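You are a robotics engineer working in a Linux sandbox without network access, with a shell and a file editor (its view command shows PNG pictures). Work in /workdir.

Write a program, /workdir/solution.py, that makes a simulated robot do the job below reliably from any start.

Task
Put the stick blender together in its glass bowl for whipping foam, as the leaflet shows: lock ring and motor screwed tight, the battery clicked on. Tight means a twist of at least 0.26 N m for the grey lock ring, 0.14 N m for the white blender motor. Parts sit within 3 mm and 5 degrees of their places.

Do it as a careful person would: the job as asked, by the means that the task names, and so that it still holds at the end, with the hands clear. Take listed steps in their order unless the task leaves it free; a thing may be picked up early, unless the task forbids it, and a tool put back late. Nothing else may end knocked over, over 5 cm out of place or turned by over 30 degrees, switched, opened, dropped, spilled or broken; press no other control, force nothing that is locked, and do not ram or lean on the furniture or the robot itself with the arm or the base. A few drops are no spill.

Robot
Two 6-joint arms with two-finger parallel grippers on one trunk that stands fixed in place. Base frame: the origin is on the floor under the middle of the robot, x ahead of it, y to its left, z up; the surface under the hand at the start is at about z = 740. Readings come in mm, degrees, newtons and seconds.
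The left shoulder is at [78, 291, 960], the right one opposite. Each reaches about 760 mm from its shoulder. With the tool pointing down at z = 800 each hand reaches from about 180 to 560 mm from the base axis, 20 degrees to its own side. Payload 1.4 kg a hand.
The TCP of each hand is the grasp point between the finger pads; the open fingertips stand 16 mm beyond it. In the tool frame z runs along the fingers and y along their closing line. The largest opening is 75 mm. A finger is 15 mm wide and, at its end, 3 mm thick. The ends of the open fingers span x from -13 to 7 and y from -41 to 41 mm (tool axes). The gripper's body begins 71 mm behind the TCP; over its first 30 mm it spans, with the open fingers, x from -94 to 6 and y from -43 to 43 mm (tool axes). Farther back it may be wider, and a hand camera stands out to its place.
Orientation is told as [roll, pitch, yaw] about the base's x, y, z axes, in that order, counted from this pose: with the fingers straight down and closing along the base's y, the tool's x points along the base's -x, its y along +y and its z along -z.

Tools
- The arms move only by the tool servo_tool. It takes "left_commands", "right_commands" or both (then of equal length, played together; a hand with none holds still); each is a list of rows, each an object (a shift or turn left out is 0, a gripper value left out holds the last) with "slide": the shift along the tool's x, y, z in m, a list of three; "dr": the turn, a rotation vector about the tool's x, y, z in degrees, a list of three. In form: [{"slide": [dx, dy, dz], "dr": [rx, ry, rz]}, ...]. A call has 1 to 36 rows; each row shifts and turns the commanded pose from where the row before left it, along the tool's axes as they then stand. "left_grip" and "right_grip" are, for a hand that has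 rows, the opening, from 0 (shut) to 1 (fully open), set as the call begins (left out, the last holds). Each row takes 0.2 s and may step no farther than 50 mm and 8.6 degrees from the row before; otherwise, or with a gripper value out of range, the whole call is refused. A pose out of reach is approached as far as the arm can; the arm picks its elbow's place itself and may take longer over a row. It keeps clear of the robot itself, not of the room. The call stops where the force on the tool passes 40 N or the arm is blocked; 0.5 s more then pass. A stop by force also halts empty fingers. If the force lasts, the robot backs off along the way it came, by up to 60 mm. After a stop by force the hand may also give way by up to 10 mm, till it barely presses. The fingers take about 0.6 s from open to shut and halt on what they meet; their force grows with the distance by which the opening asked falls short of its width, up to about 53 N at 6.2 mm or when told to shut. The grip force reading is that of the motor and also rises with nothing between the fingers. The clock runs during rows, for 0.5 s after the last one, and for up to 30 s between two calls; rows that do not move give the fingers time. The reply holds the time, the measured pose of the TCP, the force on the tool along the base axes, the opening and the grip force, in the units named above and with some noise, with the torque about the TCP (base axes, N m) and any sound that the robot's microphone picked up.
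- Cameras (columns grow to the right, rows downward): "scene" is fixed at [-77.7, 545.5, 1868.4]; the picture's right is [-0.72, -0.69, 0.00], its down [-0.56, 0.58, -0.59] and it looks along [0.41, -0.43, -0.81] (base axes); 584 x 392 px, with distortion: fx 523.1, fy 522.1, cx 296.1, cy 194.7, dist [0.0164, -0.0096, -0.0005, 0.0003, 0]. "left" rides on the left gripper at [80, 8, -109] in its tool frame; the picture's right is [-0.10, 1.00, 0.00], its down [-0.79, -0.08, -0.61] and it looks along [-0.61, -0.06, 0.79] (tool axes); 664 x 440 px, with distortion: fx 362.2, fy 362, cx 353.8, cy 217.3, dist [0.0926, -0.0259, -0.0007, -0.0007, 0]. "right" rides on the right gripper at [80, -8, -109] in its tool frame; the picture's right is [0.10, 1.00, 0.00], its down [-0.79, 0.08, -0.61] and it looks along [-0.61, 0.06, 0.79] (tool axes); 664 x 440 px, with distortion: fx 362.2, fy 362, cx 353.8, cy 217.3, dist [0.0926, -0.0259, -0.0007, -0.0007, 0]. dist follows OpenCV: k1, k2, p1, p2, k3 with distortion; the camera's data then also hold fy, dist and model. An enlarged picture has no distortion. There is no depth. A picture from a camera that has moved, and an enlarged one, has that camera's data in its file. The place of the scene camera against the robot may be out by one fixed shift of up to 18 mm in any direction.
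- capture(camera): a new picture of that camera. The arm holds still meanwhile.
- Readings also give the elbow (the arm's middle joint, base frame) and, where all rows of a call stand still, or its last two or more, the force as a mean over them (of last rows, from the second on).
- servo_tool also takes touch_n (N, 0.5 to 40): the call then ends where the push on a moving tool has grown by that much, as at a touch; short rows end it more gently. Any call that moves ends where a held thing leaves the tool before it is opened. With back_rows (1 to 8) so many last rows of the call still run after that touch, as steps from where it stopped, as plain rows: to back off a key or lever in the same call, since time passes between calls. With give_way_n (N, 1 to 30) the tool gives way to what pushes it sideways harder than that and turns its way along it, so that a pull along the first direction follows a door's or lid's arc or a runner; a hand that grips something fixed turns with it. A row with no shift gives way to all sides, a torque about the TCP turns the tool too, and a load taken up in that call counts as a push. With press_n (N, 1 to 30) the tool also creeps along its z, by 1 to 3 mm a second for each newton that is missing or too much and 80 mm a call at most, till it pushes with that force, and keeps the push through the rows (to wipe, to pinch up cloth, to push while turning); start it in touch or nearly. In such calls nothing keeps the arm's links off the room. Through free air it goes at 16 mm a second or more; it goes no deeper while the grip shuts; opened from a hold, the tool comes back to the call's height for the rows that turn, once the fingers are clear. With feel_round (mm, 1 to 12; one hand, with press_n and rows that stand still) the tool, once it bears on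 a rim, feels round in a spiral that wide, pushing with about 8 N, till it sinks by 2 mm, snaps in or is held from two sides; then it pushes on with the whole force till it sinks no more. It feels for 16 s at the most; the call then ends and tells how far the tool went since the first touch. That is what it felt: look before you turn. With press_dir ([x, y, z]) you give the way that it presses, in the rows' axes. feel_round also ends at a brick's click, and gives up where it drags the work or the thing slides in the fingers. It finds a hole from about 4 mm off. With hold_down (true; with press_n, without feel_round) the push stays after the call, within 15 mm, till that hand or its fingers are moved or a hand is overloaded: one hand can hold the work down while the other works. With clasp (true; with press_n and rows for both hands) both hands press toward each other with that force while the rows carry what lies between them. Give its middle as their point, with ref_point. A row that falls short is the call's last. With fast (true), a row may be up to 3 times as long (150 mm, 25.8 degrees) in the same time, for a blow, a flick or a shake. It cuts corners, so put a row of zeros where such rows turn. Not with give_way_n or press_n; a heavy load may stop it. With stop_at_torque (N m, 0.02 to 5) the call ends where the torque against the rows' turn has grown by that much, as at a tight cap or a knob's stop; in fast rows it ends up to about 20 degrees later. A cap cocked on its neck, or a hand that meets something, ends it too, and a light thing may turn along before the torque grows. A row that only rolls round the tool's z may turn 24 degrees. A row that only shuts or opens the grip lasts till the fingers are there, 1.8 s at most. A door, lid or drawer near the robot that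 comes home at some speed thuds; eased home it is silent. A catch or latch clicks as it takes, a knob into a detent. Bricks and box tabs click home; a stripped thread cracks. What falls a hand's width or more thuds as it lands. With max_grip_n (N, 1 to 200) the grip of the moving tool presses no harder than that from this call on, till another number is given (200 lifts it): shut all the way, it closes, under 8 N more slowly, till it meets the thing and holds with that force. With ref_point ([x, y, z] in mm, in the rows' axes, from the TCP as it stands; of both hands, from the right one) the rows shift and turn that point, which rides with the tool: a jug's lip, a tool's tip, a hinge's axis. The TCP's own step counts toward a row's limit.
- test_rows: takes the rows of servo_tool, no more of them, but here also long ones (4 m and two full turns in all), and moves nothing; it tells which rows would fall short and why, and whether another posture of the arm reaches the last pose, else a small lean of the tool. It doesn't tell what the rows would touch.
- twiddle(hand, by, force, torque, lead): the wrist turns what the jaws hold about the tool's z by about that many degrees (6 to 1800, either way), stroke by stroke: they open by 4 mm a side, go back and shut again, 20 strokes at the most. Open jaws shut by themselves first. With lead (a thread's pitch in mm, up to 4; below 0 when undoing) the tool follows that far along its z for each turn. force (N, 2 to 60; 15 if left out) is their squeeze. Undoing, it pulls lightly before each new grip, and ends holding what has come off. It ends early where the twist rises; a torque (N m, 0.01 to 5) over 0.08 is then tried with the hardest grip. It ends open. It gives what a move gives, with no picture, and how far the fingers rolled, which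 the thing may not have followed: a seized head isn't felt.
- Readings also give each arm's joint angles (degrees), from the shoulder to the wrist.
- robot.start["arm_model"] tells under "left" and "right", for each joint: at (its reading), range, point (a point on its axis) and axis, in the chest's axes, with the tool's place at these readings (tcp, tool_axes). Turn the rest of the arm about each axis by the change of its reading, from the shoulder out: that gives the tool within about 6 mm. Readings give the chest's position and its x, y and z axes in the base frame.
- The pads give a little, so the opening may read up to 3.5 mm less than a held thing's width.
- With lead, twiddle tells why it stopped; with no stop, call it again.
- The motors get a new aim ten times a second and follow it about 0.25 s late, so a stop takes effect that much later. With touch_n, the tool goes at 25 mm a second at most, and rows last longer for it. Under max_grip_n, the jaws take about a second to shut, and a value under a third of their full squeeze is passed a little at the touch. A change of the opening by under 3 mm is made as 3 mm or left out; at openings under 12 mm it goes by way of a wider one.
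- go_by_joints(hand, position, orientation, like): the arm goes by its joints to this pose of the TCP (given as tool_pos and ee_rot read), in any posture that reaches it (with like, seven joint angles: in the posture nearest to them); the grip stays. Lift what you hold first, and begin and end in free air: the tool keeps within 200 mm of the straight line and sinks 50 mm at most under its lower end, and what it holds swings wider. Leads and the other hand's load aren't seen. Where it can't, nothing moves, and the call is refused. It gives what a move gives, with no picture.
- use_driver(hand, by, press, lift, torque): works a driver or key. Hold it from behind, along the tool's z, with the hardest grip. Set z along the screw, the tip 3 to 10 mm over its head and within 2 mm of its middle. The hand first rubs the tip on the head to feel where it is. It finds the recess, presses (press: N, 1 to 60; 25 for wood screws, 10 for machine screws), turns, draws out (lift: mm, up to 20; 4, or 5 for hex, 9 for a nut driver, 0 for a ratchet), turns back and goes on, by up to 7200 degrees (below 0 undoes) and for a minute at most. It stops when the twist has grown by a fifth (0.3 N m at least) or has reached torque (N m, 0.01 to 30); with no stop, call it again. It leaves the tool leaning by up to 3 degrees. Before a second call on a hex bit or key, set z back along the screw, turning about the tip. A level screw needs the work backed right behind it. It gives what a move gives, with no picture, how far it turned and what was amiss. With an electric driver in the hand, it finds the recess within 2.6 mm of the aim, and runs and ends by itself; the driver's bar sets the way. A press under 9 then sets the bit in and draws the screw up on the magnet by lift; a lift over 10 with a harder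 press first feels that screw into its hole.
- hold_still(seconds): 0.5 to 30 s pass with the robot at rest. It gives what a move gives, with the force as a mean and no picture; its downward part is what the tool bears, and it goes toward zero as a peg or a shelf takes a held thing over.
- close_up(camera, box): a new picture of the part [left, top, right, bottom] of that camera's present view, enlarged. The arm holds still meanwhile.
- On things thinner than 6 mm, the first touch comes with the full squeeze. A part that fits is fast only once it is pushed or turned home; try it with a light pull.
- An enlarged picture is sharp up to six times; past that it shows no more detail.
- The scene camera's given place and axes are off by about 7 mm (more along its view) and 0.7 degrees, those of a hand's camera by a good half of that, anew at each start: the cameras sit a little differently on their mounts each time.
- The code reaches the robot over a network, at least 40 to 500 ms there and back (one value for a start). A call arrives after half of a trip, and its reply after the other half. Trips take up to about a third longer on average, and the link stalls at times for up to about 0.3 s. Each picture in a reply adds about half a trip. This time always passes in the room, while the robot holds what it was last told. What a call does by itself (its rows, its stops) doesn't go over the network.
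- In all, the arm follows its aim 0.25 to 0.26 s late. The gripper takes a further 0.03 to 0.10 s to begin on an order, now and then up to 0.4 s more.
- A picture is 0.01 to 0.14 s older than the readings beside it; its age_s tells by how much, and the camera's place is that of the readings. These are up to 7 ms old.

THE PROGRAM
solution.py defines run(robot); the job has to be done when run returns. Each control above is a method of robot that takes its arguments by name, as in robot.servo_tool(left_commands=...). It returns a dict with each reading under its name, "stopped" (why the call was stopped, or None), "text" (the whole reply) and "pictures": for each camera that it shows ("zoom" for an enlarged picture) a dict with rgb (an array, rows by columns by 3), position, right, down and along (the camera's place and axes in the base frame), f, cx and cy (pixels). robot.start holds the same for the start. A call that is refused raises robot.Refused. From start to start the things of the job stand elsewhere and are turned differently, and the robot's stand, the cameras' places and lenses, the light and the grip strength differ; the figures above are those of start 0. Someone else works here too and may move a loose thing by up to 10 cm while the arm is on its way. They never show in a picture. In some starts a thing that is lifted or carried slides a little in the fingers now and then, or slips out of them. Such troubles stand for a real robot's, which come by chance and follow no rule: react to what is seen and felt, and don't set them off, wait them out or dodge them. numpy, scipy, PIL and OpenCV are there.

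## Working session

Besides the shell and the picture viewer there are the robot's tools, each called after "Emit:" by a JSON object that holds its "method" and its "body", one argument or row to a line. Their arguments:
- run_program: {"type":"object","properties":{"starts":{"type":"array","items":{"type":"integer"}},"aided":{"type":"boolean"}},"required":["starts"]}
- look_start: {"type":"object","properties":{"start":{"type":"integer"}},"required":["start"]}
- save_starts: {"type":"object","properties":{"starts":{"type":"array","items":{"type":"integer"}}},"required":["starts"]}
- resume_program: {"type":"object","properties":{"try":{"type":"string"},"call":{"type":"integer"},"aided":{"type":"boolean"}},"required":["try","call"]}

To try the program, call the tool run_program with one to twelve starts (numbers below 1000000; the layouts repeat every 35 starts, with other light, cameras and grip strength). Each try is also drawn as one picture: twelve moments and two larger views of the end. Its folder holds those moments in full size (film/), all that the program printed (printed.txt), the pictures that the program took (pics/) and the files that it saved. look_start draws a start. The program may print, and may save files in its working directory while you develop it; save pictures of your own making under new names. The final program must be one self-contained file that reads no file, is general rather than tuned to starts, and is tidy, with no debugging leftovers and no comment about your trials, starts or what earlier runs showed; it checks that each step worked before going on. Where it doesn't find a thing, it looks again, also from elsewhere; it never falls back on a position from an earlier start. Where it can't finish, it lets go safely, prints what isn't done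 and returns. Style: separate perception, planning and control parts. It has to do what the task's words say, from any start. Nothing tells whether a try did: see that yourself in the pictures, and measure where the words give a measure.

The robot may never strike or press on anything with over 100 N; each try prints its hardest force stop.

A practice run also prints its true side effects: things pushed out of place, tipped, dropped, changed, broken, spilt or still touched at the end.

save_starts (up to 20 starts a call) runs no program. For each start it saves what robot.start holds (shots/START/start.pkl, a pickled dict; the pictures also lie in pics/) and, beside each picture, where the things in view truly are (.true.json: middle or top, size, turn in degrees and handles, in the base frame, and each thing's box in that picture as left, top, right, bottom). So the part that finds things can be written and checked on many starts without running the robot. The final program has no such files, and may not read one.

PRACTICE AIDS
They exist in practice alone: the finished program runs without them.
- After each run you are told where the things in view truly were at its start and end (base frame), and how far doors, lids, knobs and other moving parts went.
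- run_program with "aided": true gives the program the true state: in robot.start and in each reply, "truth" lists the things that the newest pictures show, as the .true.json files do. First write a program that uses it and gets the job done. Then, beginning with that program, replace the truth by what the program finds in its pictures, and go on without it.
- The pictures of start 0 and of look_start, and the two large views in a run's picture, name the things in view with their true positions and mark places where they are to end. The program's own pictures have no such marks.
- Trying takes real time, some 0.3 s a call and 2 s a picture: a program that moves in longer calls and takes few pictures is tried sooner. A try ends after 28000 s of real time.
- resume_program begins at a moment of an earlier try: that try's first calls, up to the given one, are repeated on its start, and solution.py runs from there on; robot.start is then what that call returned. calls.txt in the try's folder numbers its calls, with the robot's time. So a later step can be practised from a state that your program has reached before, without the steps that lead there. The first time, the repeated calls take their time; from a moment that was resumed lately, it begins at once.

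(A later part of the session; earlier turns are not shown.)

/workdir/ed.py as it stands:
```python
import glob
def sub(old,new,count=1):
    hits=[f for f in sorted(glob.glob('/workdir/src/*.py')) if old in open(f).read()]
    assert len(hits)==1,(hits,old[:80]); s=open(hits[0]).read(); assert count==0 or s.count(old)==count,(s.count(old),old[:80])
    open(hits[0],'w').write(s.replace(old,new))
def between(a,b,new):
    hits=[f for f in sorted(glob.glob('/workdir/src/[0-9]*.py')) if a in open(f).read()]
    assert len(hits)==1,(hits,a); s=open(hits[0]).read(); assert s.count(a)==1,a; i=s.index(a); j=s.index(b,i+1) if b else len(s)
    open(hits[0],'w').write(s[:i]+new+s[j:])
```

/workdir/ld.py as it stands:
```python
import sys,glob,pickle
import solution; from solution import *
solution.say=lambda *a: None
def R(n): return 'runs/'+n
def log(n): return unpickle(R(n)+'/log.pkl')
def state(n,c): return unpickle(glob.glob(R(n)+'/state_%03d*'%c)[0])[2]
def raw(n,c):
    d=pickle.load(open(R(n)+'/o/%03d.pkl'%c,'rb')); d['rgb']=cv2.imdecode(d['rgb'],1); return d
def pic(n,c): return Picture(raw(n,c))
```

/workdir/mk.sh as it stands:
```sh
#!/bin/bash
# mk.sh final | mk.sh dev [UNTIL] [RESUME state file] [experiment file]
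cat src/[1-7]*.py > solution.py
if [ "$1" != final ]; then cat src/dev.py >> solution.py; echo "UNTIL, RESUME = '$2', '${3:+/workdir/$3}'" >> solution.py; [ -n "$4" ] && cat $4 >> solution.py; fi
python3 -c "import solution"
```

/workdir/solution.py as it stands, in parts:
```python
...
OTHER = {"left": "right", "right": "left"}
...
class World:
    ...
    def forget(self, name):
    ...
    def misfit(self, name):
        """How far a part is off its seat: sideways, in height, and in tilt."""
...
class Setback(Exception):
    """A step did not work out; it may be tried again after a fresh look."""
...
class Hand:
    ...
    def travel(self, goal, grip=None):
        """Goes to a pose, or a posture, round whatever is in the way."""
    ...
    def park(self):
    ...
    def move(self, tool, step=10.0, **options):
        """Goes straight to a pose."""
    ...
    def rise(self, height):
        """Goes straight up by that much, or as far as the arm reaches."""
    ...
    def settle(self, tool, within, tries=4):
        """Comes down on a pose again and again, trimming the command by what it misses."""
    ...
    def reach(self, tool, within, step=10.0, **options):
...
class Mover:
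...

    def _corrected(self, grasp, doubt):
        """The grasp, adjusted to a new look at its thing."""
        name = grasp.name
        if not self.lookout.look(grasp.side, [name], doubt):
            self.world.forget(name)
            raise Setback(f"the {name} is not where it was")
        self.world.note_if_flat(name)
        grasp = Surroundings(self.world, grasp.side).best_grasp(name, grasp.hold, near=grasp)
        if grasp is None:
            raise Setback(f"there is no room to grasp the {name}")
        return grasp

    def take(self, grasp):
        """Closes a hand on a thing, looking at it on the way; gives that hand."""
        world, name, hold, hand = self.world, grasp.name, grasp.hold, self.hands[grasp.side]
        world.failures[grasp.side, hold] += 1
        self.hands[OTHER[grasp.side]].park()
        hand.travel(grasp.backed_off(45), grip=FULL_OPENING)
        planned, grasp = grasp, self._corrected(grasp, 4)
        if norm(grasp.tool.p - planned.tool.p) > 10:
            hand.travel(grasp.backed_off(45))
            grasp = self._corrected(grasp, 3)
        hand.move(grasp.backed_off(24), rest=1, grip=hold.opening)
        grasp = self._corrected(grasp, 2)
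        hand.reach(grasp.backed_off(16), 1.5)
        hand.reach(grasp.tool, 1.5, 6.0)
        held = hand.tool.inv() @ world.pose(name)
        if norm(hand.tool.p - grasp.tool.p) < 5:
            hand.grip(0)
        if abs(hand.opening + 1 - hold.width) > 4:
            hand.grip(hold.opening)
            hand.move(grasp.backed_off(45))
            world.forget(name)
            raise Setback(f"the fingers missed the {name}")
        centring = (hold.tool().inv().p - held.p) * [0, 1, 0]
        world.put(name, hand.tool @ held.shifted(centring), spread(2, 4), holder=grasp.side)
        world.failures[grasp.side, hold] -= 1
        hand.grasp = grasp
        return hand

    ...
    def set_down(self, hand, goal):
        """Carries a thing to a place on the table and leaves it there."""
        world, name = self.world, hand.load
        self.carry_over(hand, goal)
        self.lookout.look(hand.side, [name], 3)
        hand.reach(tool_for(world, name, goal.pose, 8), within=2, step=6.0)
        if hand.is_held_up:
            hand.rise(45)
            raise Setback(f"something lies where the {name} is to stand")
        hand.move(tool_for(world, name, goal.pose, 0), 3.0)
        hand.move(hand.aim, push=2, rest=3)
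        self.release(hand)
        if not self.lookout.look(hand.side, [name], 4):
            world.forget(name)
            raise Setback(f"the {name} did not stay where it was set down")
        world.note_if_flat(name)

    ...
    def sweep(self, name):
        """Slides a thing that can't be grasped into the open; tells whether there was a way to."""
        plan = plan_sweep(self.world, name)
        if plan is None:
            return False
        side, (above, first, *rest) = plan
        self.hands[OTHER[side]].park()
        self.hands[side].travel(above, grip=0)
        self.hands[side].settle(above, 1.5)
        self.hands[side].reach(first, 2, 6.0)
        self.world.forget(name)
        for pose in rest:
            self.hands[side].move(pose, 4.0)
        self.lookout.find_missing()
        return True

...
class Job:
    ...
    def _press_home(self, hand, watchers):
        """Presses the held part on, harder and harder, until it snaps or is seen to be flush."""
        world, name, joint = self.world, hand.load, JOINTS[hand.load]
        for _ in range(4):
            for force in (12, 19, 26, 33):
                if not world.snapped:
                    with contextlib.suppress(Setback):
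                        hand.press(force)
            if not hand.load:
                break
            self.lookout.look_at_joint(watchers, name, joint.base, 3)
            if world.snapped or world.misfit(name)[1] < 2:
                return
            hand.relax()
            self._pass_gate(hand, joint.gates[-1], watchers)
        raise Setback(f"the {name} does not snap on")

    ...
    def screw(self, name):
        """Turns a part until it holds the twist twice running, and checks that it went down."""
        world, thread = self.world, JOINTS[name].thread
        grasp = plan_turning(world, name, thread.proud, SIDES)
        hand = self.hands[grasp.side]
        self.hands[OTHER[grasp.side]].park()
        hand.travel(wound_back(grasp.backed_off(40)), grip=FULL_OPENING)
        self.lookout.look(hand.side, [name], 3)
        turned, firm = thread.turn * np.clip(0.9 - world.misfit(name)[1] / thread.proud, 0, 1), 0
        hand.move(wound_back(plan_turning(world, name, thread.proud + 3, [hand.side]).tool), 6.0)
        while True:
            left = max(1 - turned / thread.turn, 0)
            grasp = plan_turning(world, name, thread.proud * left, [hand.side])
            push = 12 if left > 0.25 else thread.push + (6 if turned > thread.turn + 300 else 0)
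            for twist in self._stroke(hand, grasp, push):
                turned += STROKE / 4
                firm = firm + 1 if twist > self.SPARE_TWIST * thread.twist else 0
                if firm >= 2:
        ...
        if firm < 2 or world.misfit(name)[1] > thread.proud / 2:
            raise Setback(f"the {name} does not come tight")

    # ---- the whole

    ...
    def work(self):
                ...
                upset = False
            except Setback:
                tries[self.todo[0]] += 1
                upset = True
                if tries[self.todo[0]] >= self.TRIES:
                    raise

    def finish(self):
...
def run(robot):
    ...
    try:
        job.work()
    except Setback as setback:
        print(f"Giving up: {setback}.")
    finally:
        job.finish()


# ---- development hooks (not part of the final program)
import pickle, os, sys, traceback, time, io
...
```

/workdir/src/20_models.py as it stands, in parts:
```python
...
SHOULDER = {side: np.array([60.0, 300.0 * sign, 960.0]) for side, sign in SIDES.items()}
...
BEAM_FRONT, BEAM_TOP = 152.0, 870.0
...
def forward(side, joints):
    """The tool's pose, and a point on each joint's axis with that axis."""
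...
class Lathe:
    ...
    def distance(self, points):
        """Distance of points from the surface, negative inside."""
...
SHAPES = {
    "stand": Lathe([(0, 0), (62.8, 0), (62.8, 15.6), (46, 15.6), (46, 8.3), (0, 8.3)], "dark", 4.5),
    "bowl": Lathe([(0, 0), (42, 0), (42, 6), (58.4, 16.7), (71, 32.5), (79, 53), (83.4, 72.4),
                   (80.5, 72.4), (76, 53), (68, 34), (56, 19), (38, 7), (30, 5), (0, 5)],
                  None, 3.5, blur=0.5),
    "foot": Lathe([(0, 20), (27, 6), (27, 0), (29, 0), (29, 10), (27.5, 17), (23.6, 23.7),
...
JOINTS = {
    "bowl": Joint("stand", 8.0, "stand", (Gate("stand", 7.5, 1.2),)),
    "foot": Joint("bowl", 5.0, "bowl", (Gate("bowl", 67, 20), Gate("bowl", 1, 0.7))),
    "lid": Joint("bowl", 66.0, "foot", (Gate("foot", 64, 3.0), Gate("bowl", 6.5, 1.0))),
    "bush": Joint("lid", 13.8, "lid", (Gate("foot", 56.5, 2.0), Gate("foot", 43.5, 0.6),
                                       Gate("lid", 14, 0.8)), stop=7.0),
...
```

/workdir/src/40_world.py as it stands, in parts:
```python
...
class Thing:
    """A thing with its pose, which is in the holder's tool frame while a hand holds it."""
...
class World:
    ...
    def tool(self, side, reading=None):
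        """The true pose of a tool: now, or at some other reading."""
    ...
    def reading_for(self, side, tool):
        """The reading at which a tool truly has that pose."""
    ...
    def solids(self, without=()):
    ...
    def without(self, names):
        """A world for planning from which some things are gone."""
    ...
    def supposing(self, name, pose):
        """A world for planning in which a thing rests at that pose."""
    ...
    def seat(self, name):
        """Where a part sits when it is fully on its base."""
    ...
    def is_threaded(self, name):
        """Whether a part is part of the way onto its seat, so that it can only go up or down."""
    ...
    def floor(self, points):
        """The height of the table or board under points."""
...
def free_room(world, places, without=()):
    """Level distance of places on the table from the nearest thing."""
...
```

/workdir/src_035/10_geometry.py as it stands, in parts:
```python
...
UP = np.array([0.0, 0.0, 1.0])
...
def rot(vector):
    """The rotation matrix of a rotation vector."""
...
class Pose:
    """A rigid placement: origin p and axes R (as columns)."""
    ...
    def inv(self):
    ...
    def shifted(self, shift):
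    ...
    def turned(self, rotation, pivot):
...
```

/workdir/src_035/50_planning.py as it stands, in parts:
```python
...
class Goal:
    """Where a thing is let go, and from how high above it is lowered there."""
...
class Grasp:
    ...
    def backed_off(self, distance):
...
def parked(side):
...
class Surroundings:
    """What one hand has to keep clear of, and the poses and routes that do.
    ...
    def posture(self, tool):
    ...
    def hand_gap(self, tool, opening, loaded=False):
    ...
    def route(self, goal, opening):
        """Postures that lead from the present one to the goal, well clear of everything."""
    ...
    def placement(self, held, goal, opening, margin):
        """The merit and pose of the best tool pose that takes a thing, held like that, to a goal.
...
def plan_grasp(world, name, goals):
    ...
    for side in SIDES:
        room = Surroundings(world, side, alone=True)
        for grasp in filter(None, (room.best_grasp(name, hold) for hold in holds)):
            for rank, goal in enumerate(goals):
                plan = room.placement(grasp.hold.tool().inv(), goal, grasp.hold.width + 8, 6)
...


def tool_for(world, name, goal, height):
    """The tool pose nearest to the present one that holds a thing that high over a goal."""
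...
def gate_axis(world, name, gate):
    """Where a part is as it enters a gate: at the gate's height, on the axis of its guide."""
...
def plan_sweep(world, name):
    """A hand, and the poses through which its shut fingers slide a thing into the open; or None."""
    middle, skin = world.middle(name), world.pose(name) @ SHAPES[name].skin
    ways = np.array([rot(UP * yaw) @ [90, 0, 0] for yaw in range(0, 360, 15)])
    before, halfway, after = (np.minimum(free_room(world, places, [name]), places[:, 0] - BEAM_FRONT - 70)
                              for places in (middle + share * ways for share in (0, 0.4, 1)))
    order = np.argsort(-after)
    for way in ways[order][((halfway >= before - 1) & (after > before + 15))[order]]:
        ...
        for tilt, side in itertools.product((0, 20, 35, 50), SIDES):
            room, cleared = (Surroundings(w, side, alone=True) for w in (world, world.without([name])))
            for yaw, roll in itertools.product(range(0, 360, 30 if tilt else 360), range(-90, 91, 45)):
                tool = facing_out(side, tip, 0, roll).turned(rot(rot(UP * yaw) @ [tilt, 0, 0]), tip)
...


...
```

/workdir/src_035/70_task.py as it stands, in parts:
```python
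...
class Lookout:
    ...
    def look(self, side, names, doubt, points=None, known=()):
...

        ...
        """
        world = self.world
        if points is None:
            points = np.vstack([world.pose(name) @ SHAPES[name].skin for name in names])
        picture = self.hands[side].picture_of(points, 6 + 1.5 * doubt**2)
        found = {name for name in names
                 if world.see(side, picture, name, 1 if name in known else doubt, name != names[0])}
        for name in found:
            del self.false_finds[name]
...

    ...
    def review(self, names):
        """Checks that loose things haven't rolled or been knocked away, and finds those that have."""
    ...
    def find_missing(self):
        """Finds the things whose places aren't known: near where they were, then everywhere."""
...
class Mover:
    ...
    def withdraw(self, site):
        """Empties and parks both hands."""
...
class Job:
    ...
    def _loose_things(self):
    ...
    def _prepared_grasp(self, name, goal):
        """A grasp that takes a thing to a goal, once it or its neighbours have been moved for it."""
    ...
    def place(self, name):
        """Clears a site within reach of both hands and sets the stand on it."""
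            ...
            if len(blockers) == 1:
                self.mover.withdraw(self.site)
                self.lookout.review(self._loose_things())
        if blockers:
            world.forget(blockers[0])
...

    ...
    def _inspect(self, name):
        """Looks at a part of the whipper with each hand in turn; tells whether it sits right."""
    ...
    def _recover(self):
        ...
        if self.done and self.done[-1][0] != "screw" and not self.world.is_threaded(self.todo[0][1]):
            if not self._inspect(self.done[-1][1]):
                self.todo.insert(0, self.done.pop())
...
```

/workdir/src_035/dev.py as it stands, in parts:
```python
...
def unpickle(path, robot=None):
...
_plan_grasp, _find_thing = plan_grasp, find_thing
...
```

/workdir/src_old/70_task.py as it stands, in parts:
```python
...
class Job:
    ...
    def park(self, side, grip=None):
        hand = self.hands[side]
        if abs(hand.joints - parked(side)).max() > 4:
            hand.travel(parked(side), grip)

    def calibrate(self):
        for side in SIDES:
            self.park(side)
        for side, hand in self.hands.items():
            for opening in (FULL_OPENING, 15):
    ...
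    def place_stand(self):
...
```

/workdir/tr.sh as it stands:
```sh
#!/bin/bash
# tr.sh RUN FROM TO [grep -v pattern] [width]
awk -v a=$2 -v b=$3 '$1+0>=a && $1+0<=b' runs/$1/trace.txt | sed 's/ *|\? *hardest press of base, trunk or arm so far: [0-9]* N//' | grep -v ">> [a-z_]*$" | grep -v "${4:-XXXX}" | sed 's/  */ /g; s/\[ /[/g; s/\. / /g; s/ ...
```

```bash
cd /workdir; for r in runs/03[0-5]_*; do grep -A1 "SETBACK.*no clear way" $r/trace.txt | grep -B1 "STEP recover" | grep SETBACK | sed "s|^|${r:5} |"; done | head; ./tr.sh 035_start109 237 243 'XXX' 150
```

```text
031_start59 468 SETBACK the right hand has no clear way
035_start109 238 SETBACK the right hand has no clear way
237 see r bush ok 0.91 /0.55 moved [0.6 -1.1 1.2] 0.5 err [-1.4 -0.8 0.1] tilt 0.5/0
237 see r lid ok 0.52,0.55,0.54 /0.60 moved [0.9 -0.7 0.4] 0.3 err [-1.2 -0.5 -0.7] tilt 0.7/0
238 see l bush ok 0.78 /0.54 moved [0.8 0.5 -0.7] 0.1 err [-0.6 -0.4 -0.5] tilt 0.5/0
238 see l lid ok 0.58 /0.35 moved [0.1 0 -0.1] 0.3 err [-1.2 -0.6 -0.8] tilt 0.8/0
238 SEATED bush True [0.4 0.4 0.6] true [0 0 9] 0
238 STEP mount_ring
238 plan ring left 5 0 merit 28.1 [-2 22 135 20 2 -43] to [295.5 -37.5 836.9] 1.4s
238 SETBACK the right hand has no clear way
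238 STEP recover
239 l withdraw.relax 1 [292 -37 920] miss [0.1 1.8 -0.2 0.3 0.1 0.1] F [1 -3 1] Mz 0.04 w 63.1
240 l withdraw.grip 1 [292 -37 920] miss [0 2.2 -0.4 0.4 0.2 0.2] F [1 -2 0] Mz -0.02 w 75.0
241 l rise.move 6 [293 -40 965] miss [0.5 -0.6 0.7 -0.2 -0.2 0] F [-2 4 -2] Mz -0.03 w 75.0
243 l park.travel 37 [242 413 1011] miss [-0.3 0.3 0.6 0.2 -0.1 -0.1] F [2 1 1] Mz -0.06 w 75.0
```

```bash
cd /workdir && for s in 104 107 110 111; do for n in ring motor; do echo $s $n $(grep "TWIST $n" runs/035_start$s/trace.txt | awk '{printf "%d ", $4*100}'); done; done
```

```text
104 ring 8 5 4 8 5 6 8 6 4 3 6 3 7 5 3 5 1 -1 4 49 39
104 motor 12 4 5 8 4 2 1 3 6 31 33
107 ring 1 2 6 2 4 9 3 10 3 9 5 5 5 8 5 7 12 5 8 42 37
107 motor 2 -1 0 -2 4 3 2 2 4 27 26
110 ring 2 6 3 6 0 5 5 0 3 8 6 6 3 8 6 3 6 4 4 51 30 49 44
110 motor 4 8 -2 7 2 5 4 4 7 28 22
111 ring 10 6 6 2 7 1 4 6 6 4 4 1 1 7 7 4 6 6 10 47 47
111 motor 3 4 5 0 1 1 2 3 4 28 21
```

View /workdir/runs/035_start111/film.png

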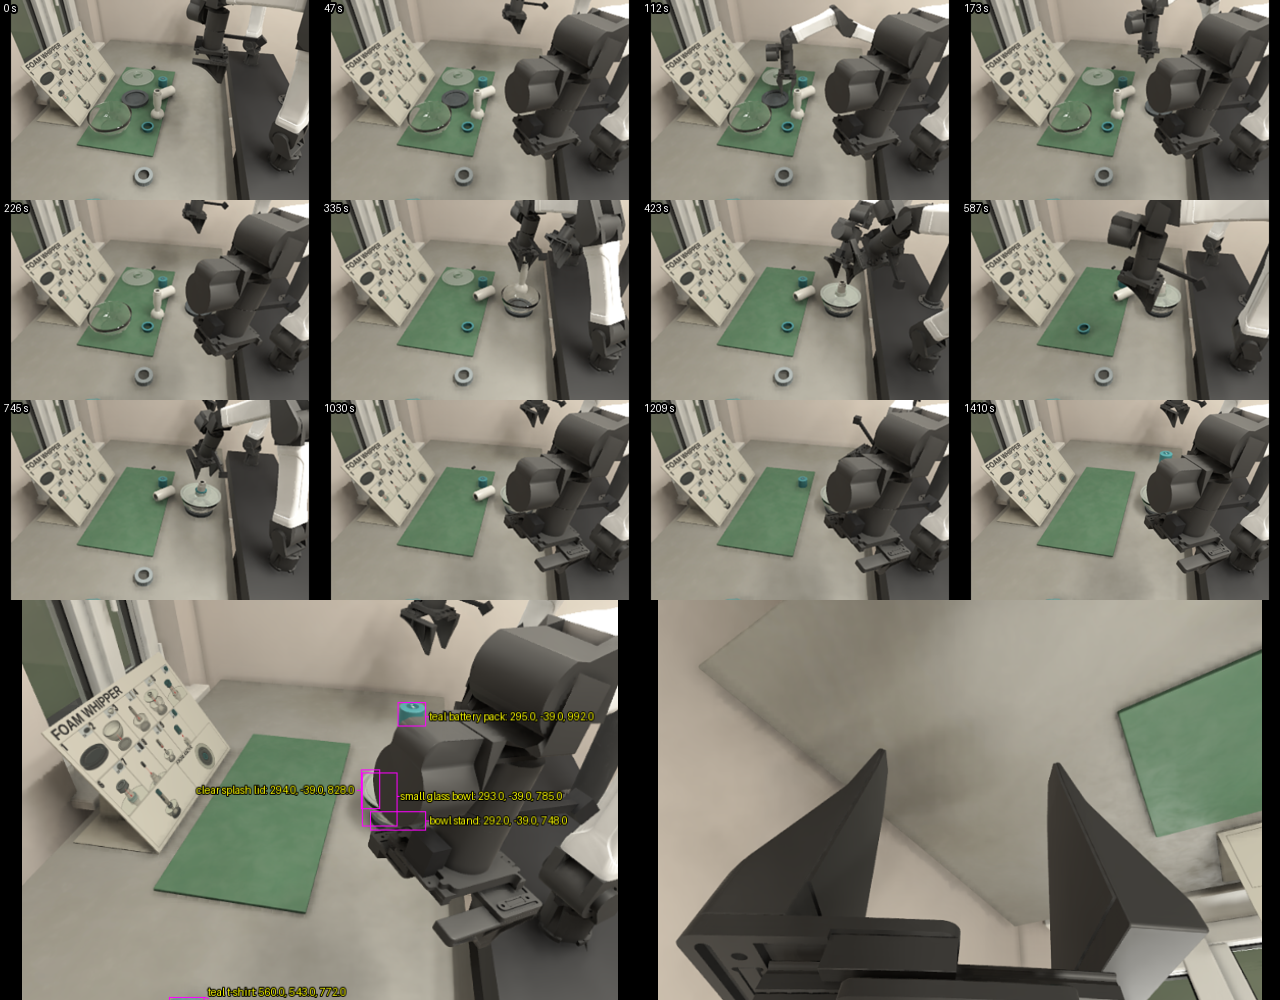

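```bash
cd /workdir && python3 - <<'E'
from ed import *
sub('''    def _corrected(self, grasp, doubt):''','''    def make_way_for(self, side):
        """Parks the other hand; this one goes first if it is in the way."""
        try:
            self.hands[OTHER[side]].park()
        except NoWay:
            self.hands[side].park()
            self.hands[OTHER[side]].park()

    def _corrected(self, grasp, doubt):''')
sub('''        world.failures[grasp.side, hold] += 1
        self.hands[OTHER[grasp.side]].park()''','''        world.failures[grasp.side, hold] += 1
        self.make_way_for(grasp.side)''')
sub('''        self.hands[OTHER[side]].park()
        self.hands[side].travel(above, grip=0)
        self.hands[side].settle(above, 1.5)
        self.hands[side].reach(first, 2, 6.0)
        self.world.forget(name)
        for pose in rest:
            self.hands[side].move(pose, 4.0)''','''        hand = self.hands[side]
        self.make_way_for(side)
        hand.travel(above, grip=0)
        hand.settle(above, 1.5)
        hand.reach(first, 2, 6.0)
        self.world.forget(name)
        for pose in rest:
            hand.move(pose, 4.0)''')
sub('''        self.hands[OTHER[grasp.side]].park()
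        hand.travel(wound_back''','''        self.mover.make_way_for(grasp.side)
        hand.travel(wound_back''')
sub('''                    hand.rise(45)
            hand.park()
''','''                    hand.rise(45)
            with contextlib.suppress(NoWay):
                hand.park()
        for hand in self.hands.values():
            hand.park()
''')
sub('''            raise Setback(f"the {name} does not come tight")
''','''            raise Setback(f"the {name} does not come tight")
        print(f"The {name} is tight at {twist:.2f} N m.")
''')
sub('''            if world.snapped or world.misfit(name)[1] < 2:
                return
''','''            if world.snapped or world.misfit(name)[1] < 2:
                print(f"The {name} has clicked on." if world.snapped else f"The {name} is flush.")
                return
''')
sub('''            except Setback:
                tries[self.todo[0]] += 1
                upset = True
                if tries[self.todo[0]] >= self.TRIES:
                    raise
''','''            except Setback as setback:
                tries[self.todo[0]] += 1
                upset = True
                if tries[self.todo[0]] >= self.TRIES:
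                    raise
                print(f"Trying again: {setback}.")
''')
E
./mk.sh final; awk '{ if (length($0)>100) print FILENAME":"FNR": "length($0)}' src/[1-7]*.py | wc -l;  awk '{ if (length($0)>104) print FILENAME":"FNR": "$0}' src/[1-7]*.py; python3 -m pyflakes solution.py 2>&1 | head; sed -n 30,140p src/10_geometry.py
```

```text
37
src/20_models.py:17: BASE_SPHERES = np.array([[*(SHOULDER[side] - UP * depth), 57] for side in SIDES for depth in (0, 35, 70)])
src/20_models.py:63: HAND_SPHERES = np.array([(x, y, -72, 12) for x in np.linspace(-84, -3, 5) for y in (-42, -21, 0, 21, 42)]
src/50_planning.py:377:     before, halfway, after = (np.minimum(free_room(world, places, [name]), places[:, 0] - BEAM_FRONT - 70)
src/50_planning.py:392:                         and all(r.hand_gap(pose, 0) > 3 for r, pose in zip([room] * 2 + [cleared] * 3, poses))):
src/70_task.py:391:         hand.move(tool_for(world, name, gate_axis(world, name, gates[-1]), joint.stop - gates[-1].height),
src/70_task.py:468:             self.lookout.review([name for name in self._loose_things() if not self.world.is_threaded(name)])
python3.13: No module named pyflakes
    return np.sqrt(np.sum(np.square(v), axis=-1))


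def unit(v):
    return v / np.maximum(norm(v), 1e-12)[..., None]


def rot(vector):
    """The rotation matrix of a rotation vector."""
    return cv2.Rodrigues(np.asarray(vector, float) * RAD)[0]


def rotvec(matrix):
    return Rotation.from_matrix(matrix).as_rotvec(degrees=True)


def angle_between(a, b):
    return np.arccos(np.clip(unit(a) @ unit(b), -1, 1)) / RAD


def swing(a, b):
    """The shortest rotation that takes direction a to direction b."""
    return rot(unit(np.cross(a, b) + [1e-9, 0, 0]) * angle_between(a, b))


def heading(v):
    return np.arctan2(v[1], v[0]) / RAD


def lever(offset):
    """Matrix that restates a twist (shift, turn) about a point that lies offset away."""
    x, y, z = offset * RAD
    matrix = np.eye(6)
    matrix[:3, 3:] = [[0, z, -y], [-z, 0, x], [y, -x, 0]]
    return matrix


def reframe(rotation):
    """Matrix that turns a twist's axes."""
    return np.kron(np.eye(2), rotation)


def spread(mm, degrees):
    """Covariance of a twist; each argument is one deviation or one per axis."""
    return np.diag(np.concatenate([np.ones(3) * mm, np.ones(3) * degrees]) ** 2)


class Pose:
    """A rigid placement: origin p and axes R (as columns)."""

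    def __init__(self, p=(0, 0, 0), R=None):
        self.p = np.array(p, float)
        self.R = np.eye(3) if R is None else R

    def __matmul__(self, other):
        if isinstance(other, Pose):
            return Pose(self.p + self.R @ other.p, self.R @ other.R)
        return np.asarray(other) @ self.R.T + self.p

    @property
    def axis(self):
        return self.R[:, 2]

    def along(self, height):
        """The point that far along the z axis."""
        return self.p + self.axis * height

    def inv(self):
        return Pose(-self.p @ self.R, self.R.T)

    def shifted(self, shift):
        return Pose(self.p + shift, self.R)

    def turned(self, rotation, pivot):
        return Pose(pivot + rotation @ (self.p - pivot), rotation @ self.R)

    def nudged(self, twist):
        return Pose(self.p + twist[:3], rot(twist[3:]) @ self.R)

    def twist_to(self, other):
        return np.concatenate([other.p - self.p, rotvec(other.R @ self.R.T)])

    def line_to(self, other, step, turn):
        """Poses on the straight way to another one, no more than step and turn apart."""
        twist = self.twist_to(other)
        count = int(max(norm(twist[:3]) / step, norm(twist[3:]) / turn)) + 1
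        return [self.nudged(twist * (i + 1) / count) for i in range(count)]


class Convex:
    """The convex hull of some corners, as something that blocks the view."""

    def __init__(self, corners):
        self.planes = np.unique(ConvexHull(corners).equations.round(4), axis=0)

    def hides(self, points, eye, margin):
        normals, offsets = self.planes[:, :3], self.planes[:, 3] - margin
        outside = points @ normals.T + offsets
        rate = (eye - points) @ normals.T + 1e-9
        crossing = -outside / rate
        enter = np.where(rate < 0, crossing, 0).max(axis=1)
        leave = np.where(rate > 0, crossing, 1).min(axis=1)
        return np.maximum(enter, 0) < np.minimum(leave, 1)
```

```bash
cd /workdir; python3 - <<'E'
from ed import *
sub('''BASE_SPHERES = np.array([[*(SHOULDER[side] - UP * depth), 57] for side in SIDES for depth in (0, 35, 70)])''','''BASE_SPHERES = np.array([[*(SHOULDER[side] - UP * depth), 57]
                         for side in SIDES for depth in (0, 35, 70)])''')
sub('''HAND_SPHERES = np.array([(x, y, -72, 12) for x in np.linspace(-84, -3, 5) for y in (-42, -21, 0, 21, 42)]
                        + [(-44, 0, z, 40) for z in (-105, -135, -165, -195)]
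                        + [(80, 0, -112, 24), (50, 0, -120, 18), (20, 0, -125, 18)])''','''HAND_SPHERES = np.array(
    [(x, y, -72, 12) for x in np.linspace(-84, -3, 5) for y in (-42, -21, 0, 21, 42)]
    + [(-44, 0, z, 40) for z in (-105, -135, -165, -195)]
    + [(80, 0, -112, 24), (50, 0, -120, 18), (20, 0, -125, 18)])''')
sub('''    middle, skin = world.middle(name), world.pose(name) @ SHAPES[name].skin
    ways = np.array([rot(UP * yaw) @ [90, 0, 0] for yaw in range(0, 360, 15)])
    before, halfway, after = (np.minimum(free_room(world, places, [name]), places[:, 0] - BEAM_FRONT - 70)
                              for places in (middle + share * ways for share in (0, 0.4, 1)))
''','''    def openness(places):
        return np.minimum(free_room(world, places, [name]), places[:, 0] - BEAM_FRONT - 70)

    middle, skin = world.middle(name), world.pose(name) @ SHAPES[name].skin
    ways = np.array([rot(UP * yaw) @ [90, 0, 0] for yaw in range(0, 360, 15)])
    before, halfway, after = (openness(middle + share * ways) for share in (0, 0.4, 1))
''')
sub('''            room, cleared = (Surroundings(w, side, alone=True) for w in (world, world.without([name])))
''','''            room = Surroundings(world, side, alone=True)
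            cleared = Surroundings(world.without([name]), side, alone=True)
''')
sub('''                        and all(r.hand_gap(pose, 0) > 3 for r, pose in zip([room] * 2 + [cleared] * 3, poses))):''','''                        and all(room.hand_gap(pose, 0) > 3 for pose in poses[:2])
                        and all(cleared.hand_gap(pose, 0) > 3 for pose in poses[2:])):''')
sub('''        hand.move(tool_for(world, name, gate_axis(world, name, gates[-1]), joint.stop - gates[-1].height),
                  2.0, push=2, rest=2)
''','''        entry = gate_axis(world, name, gates[-1])
        hand.move(tool_for(world, name, entry, joint.stop - gates[-1].height), 2.0, push=2, rest=2)
''')
between('''        self.mover.withdraw(self.site)
        self.lookout.find_missing()
        if self.site is not None:''','''            if not self._inspect(self.done[-1][1]):''','''        world = self.world
        self.mover.withdraw(self.site)
        self.lookout.find_missing()
        if self.site is not None:
            self.lookout.review(list(itertools.filterfalse(world.is_threaded, self._loose_things())))
        if self.done and self.done[-1][0] != "screw" and not world.is_threaded(self.todo[0][1]):
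''')
E
./mk.sh dev; cat > mc3.py <<'E'
# mc3.py SEED COUNT : synthetic layouts (parts drawn from the known ones, relative to the board), whole job planned offline
from ld import *
import time,re,io,contextlib,os
L={}
for f in sorted(glob.glob('runs/03[0125]_*/state_03*place_stand.pkl')): L[int(re.search(r'start(\d+)',f)[1])%35]=f
W={k:unpickle(f)[2].world for k,f in L.items()}
if sys.argv[1]=='b': print(sorted((int(w.pose('board').p[0]),int(w.pose('board').p[1])) for w in W.values())); sys.exit()
def make(seed):
    rng=np.random.default_rng(seed); ks=list(W)
    while True:
        j=unpickle(L[rng.choice(ks)])[2]; w=j.world; B=w.pose('board')
        for n in SHAPES: del w.things[n]
        for n in ('bowl','lid','stand','motor','foot','battery','bush','ring','coupling'):
            for _ in range(60):
                o=W[rng.choice(ks)]; p=B@o.pose('board').inv()@o.pose(n); sh=SHAPES[n]; m=p@sh.middle
                q=p.turned(rot(UP*rng.uniform(0,360)),m).shifted([*rng.normal(size=2)*12,0])
                fl=np.concatenate([w.floor(p@sh.skin),w.floor(q@sh.skin)])
                p=q if np.ptp(fl)==0 else p
                if (p@sh.skin)[:,0].min()>200 and all(s.distance(u.inv()@p@sh.skin).min()>3 for s,u in w.solids()): w.things[n]=Thing(sh,p); break
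            else: break
        else: return j
def play(j,out):
    def shift(g):
        w=j.world; out.append(g.name[:3]); room=Surroundings(w,g.side); w.reading[g.side]=forward(g.side,parked(g.side))[0]
        room.route(room.posture(g.backed_off(45)),75)
        w.reading[g.side]=w.reading_for(g.side,g.backed_off(45)); w.things[g.name]=Thing(SHAPES[g.name],g.hold.tool().inv(),g.side); room=Surroundings(w,g.side)
        t=room.placement(g.hold.tool().inv(),g.goal,g.hold.width+8,3)[1]; room.route(room.posture(t.shifted(UP*g.goal.rise)),g.hold.width)
        w.things[g.name]=Thing(SHAPES[g.name],g.goal.pose); w.reading[g.side]=forward(g.side,parked(g.side))[0]
    def sweep(n):
        p=plan_sweep(j.world,n); out.append('SWEEP' if p else 'nosweep')
        if p: j.world.things[n].pose=j.world.pose(n).shifted((p[1][3].p-p[1][1].p)*0.85)
        return bool(p)
    j.mover.shift=shift; j.mover.sweep=sweep; j.mover.withdraw=j.lookout.review=lambda *a: None
    for a,n in j.todo:
        if a=='place': j.place(n)
        if a=='mount':
            J=JOINTS[n]; shift(j._prepared_grasp(n,Goal(j.world.seat(n).shifted(UP*J.stop),J.gates[0].height+20-J.stop))); j.world.things[n].pose=j.world.seat(n)
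if __name__=='__main__':
  for seed in ([int(s) for s in sys.argv[2:]] if sys.argv[1]=='s' else range(int(sys.argv[1]),int(sys.argv[1])+int(sys.argv[2]))):
    j=make(seed); out=[]; t=time.time()
    try:
        with contextlib.redirect_stdout(io.StringIO()): play(j,out)
        r='ok'
    except Setback as e: r='FAIL '+str(e)
    print(seed,r,len(out),' '.join(out),'%.0fs'%(time.time()-t),flush=True)
E
python3 mc3.py b; export OMP_NUM_THREADS=1 OPENBLAS_NUM_THREADS=1; (python3 mc3.py 0 70 > mc3a.txt 2>&1 &) ; (python3 mc3.py 100 70 > mc3b.txt 2>&1 &) ; sleep 200; cat mc3a.txt mc3b.txt | head -12
```

```text
[(519, 2), (524, -46), (525, -56), (525, -39), (525, -5), (530, -130), (530, -119), (532, -135), (532, -39), (532, -29), (532, -29), (532, 20), (532, 20), (532, 71), (539, 34), (564, -119), (566, -139), (568, -24), (573, -74), (579, -131), (580, -82), (580, 23), (581, -81), (581, 18), (582, -81), (582, -79), (582, 20), (582, 21), (583, 65), (584, -68), (586, -44), (587, -37), (589, 16), (638, -48)]
0 ok 10 mot sta bow foo lid bus rin cou mot bat 26s
1 ok 9 sta bow foo lid bus rin cou mot bat 15s
2 ok 10 mot sta bow foo lid bus rin cou mot bat 35s
3 ok 10 foo sta bow foo lid bus rin cou mot bat 27s
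4 ok 11 foo mot sta bow foo lid bus rin cou mot bat 31s
5 ok 9 sta bow foo lid bus rin cou mot bat 21s
6 ok 10 foo sta bow foo lid bus rin cou mot bat 27s
100 ok 9 sta bow foo lid bus rin cou mot bat 18s
101 ok 10 mot sta bow foo lid bus rin cou mot bat 25s
102 ok 11 foo mot sta bow foo lid bus rin cou mot bat 37s
103 ok 10 foo sta bow foo lid bus rin cou mot bat 22s
104 ok 10 mot sta bow foo lid bus rin cou mot bat 25s
```

```bash
cd /workdir && while pgrep -f mc3.py >/dev/null && [ $(cat mc3a.txt mc3b.txt | wc -l) -lt 140 ]; do sleep 10; done; cat mc3a.txt mc3b.txt | wc -l; grep -hv " ok \(9\|10\|11\|12\) " mc3a.txt mc3b.txt | head -30; grep -h -i sweep mc3?.txt | head
```

```text
Still running in the background as job /tmp/bash_jobs.1000/77ecd387e232 (pid 12711).
```

```bash
cd /workdir; wc -l mc3a.txt mc3b.txt | head -2; grep -hv " ok \(9\|10\|11\|12\) " mc3a.txt mc3b.txt | head -30; grep -h -i sweep mc3?.txt | head
```

```text
  70 mc3a.txt
  70 mc3b.txt
```

```bash
cd /workdir; cat > mc4.py <<'E'
# mc4.py NAMES : reach map of one wide thing alone on a far board
from ld import *
j=unpickle(glob.glob('runs/032_start55/state_0*place_stand.pkl')[0])[2]; w=j.world.without(SHAPES); w.clutter=w.clutter[:0]
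for n in sys.argv[1:]:
    z={'stand':740,'bowl':748,'lid':814}[n]; goal=Goal(Pose([295,-40,z]),{'stand':35,'bowl':28,'lid':84}[n])
    for x in (660,690,720,750):
        print(n,x,''.join((lambda g: g.side[0] if g else '.')(solution._plan_grasp(w.supposing(n,Pose([x,y,748])),n,[goal])) for y in range(-320,261,64)),flush=True)
E
export OMP_NUM_THREADS=1 OPENBLAS_NUM_THREADS=1; python3 mc4.py stand > mc4a.txt & python3 mc4.py bowl lid > mc4b.txt; wait; cat mc4a.txt mc4b.txt
```

```text
stand 660 rrrrrrllll
stand 690 rrrrrrllll
stand 720 rrrrrrllll
stand 750 rrrrr..lll
bowl 660 rrrrrrllll
bowl 690 rrrrrlllll
bowl 720 rrrrrlllll
bowl 750 rrrrrrllll
lid 660 rrrrrrllll
lid 690 rrrrrrllll
lid 720 rrrrr..lll
lid 750 rrrr.....l
```

```bash
cd /workdir && ./mk.sh final && cp solution.py final_a.py && grep -n "print(\|open(\|pickle\|truth" solution.py; wc -l solution.py
```

```text
2426:                print(f"The {name} has clicked on." if world.snapped else f"The {name} is flush.")
2521:        print(f"The {name} is tight at {twist:.2f} N m.")
2555:                print(f"Trying again: {setback}.")
2563:            print("Not done:", ", ".join(f"{action} the {name}" for action, name in self.todo))
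2571:        print(f"Giving up: {setback}.")
2573 solution.py
```

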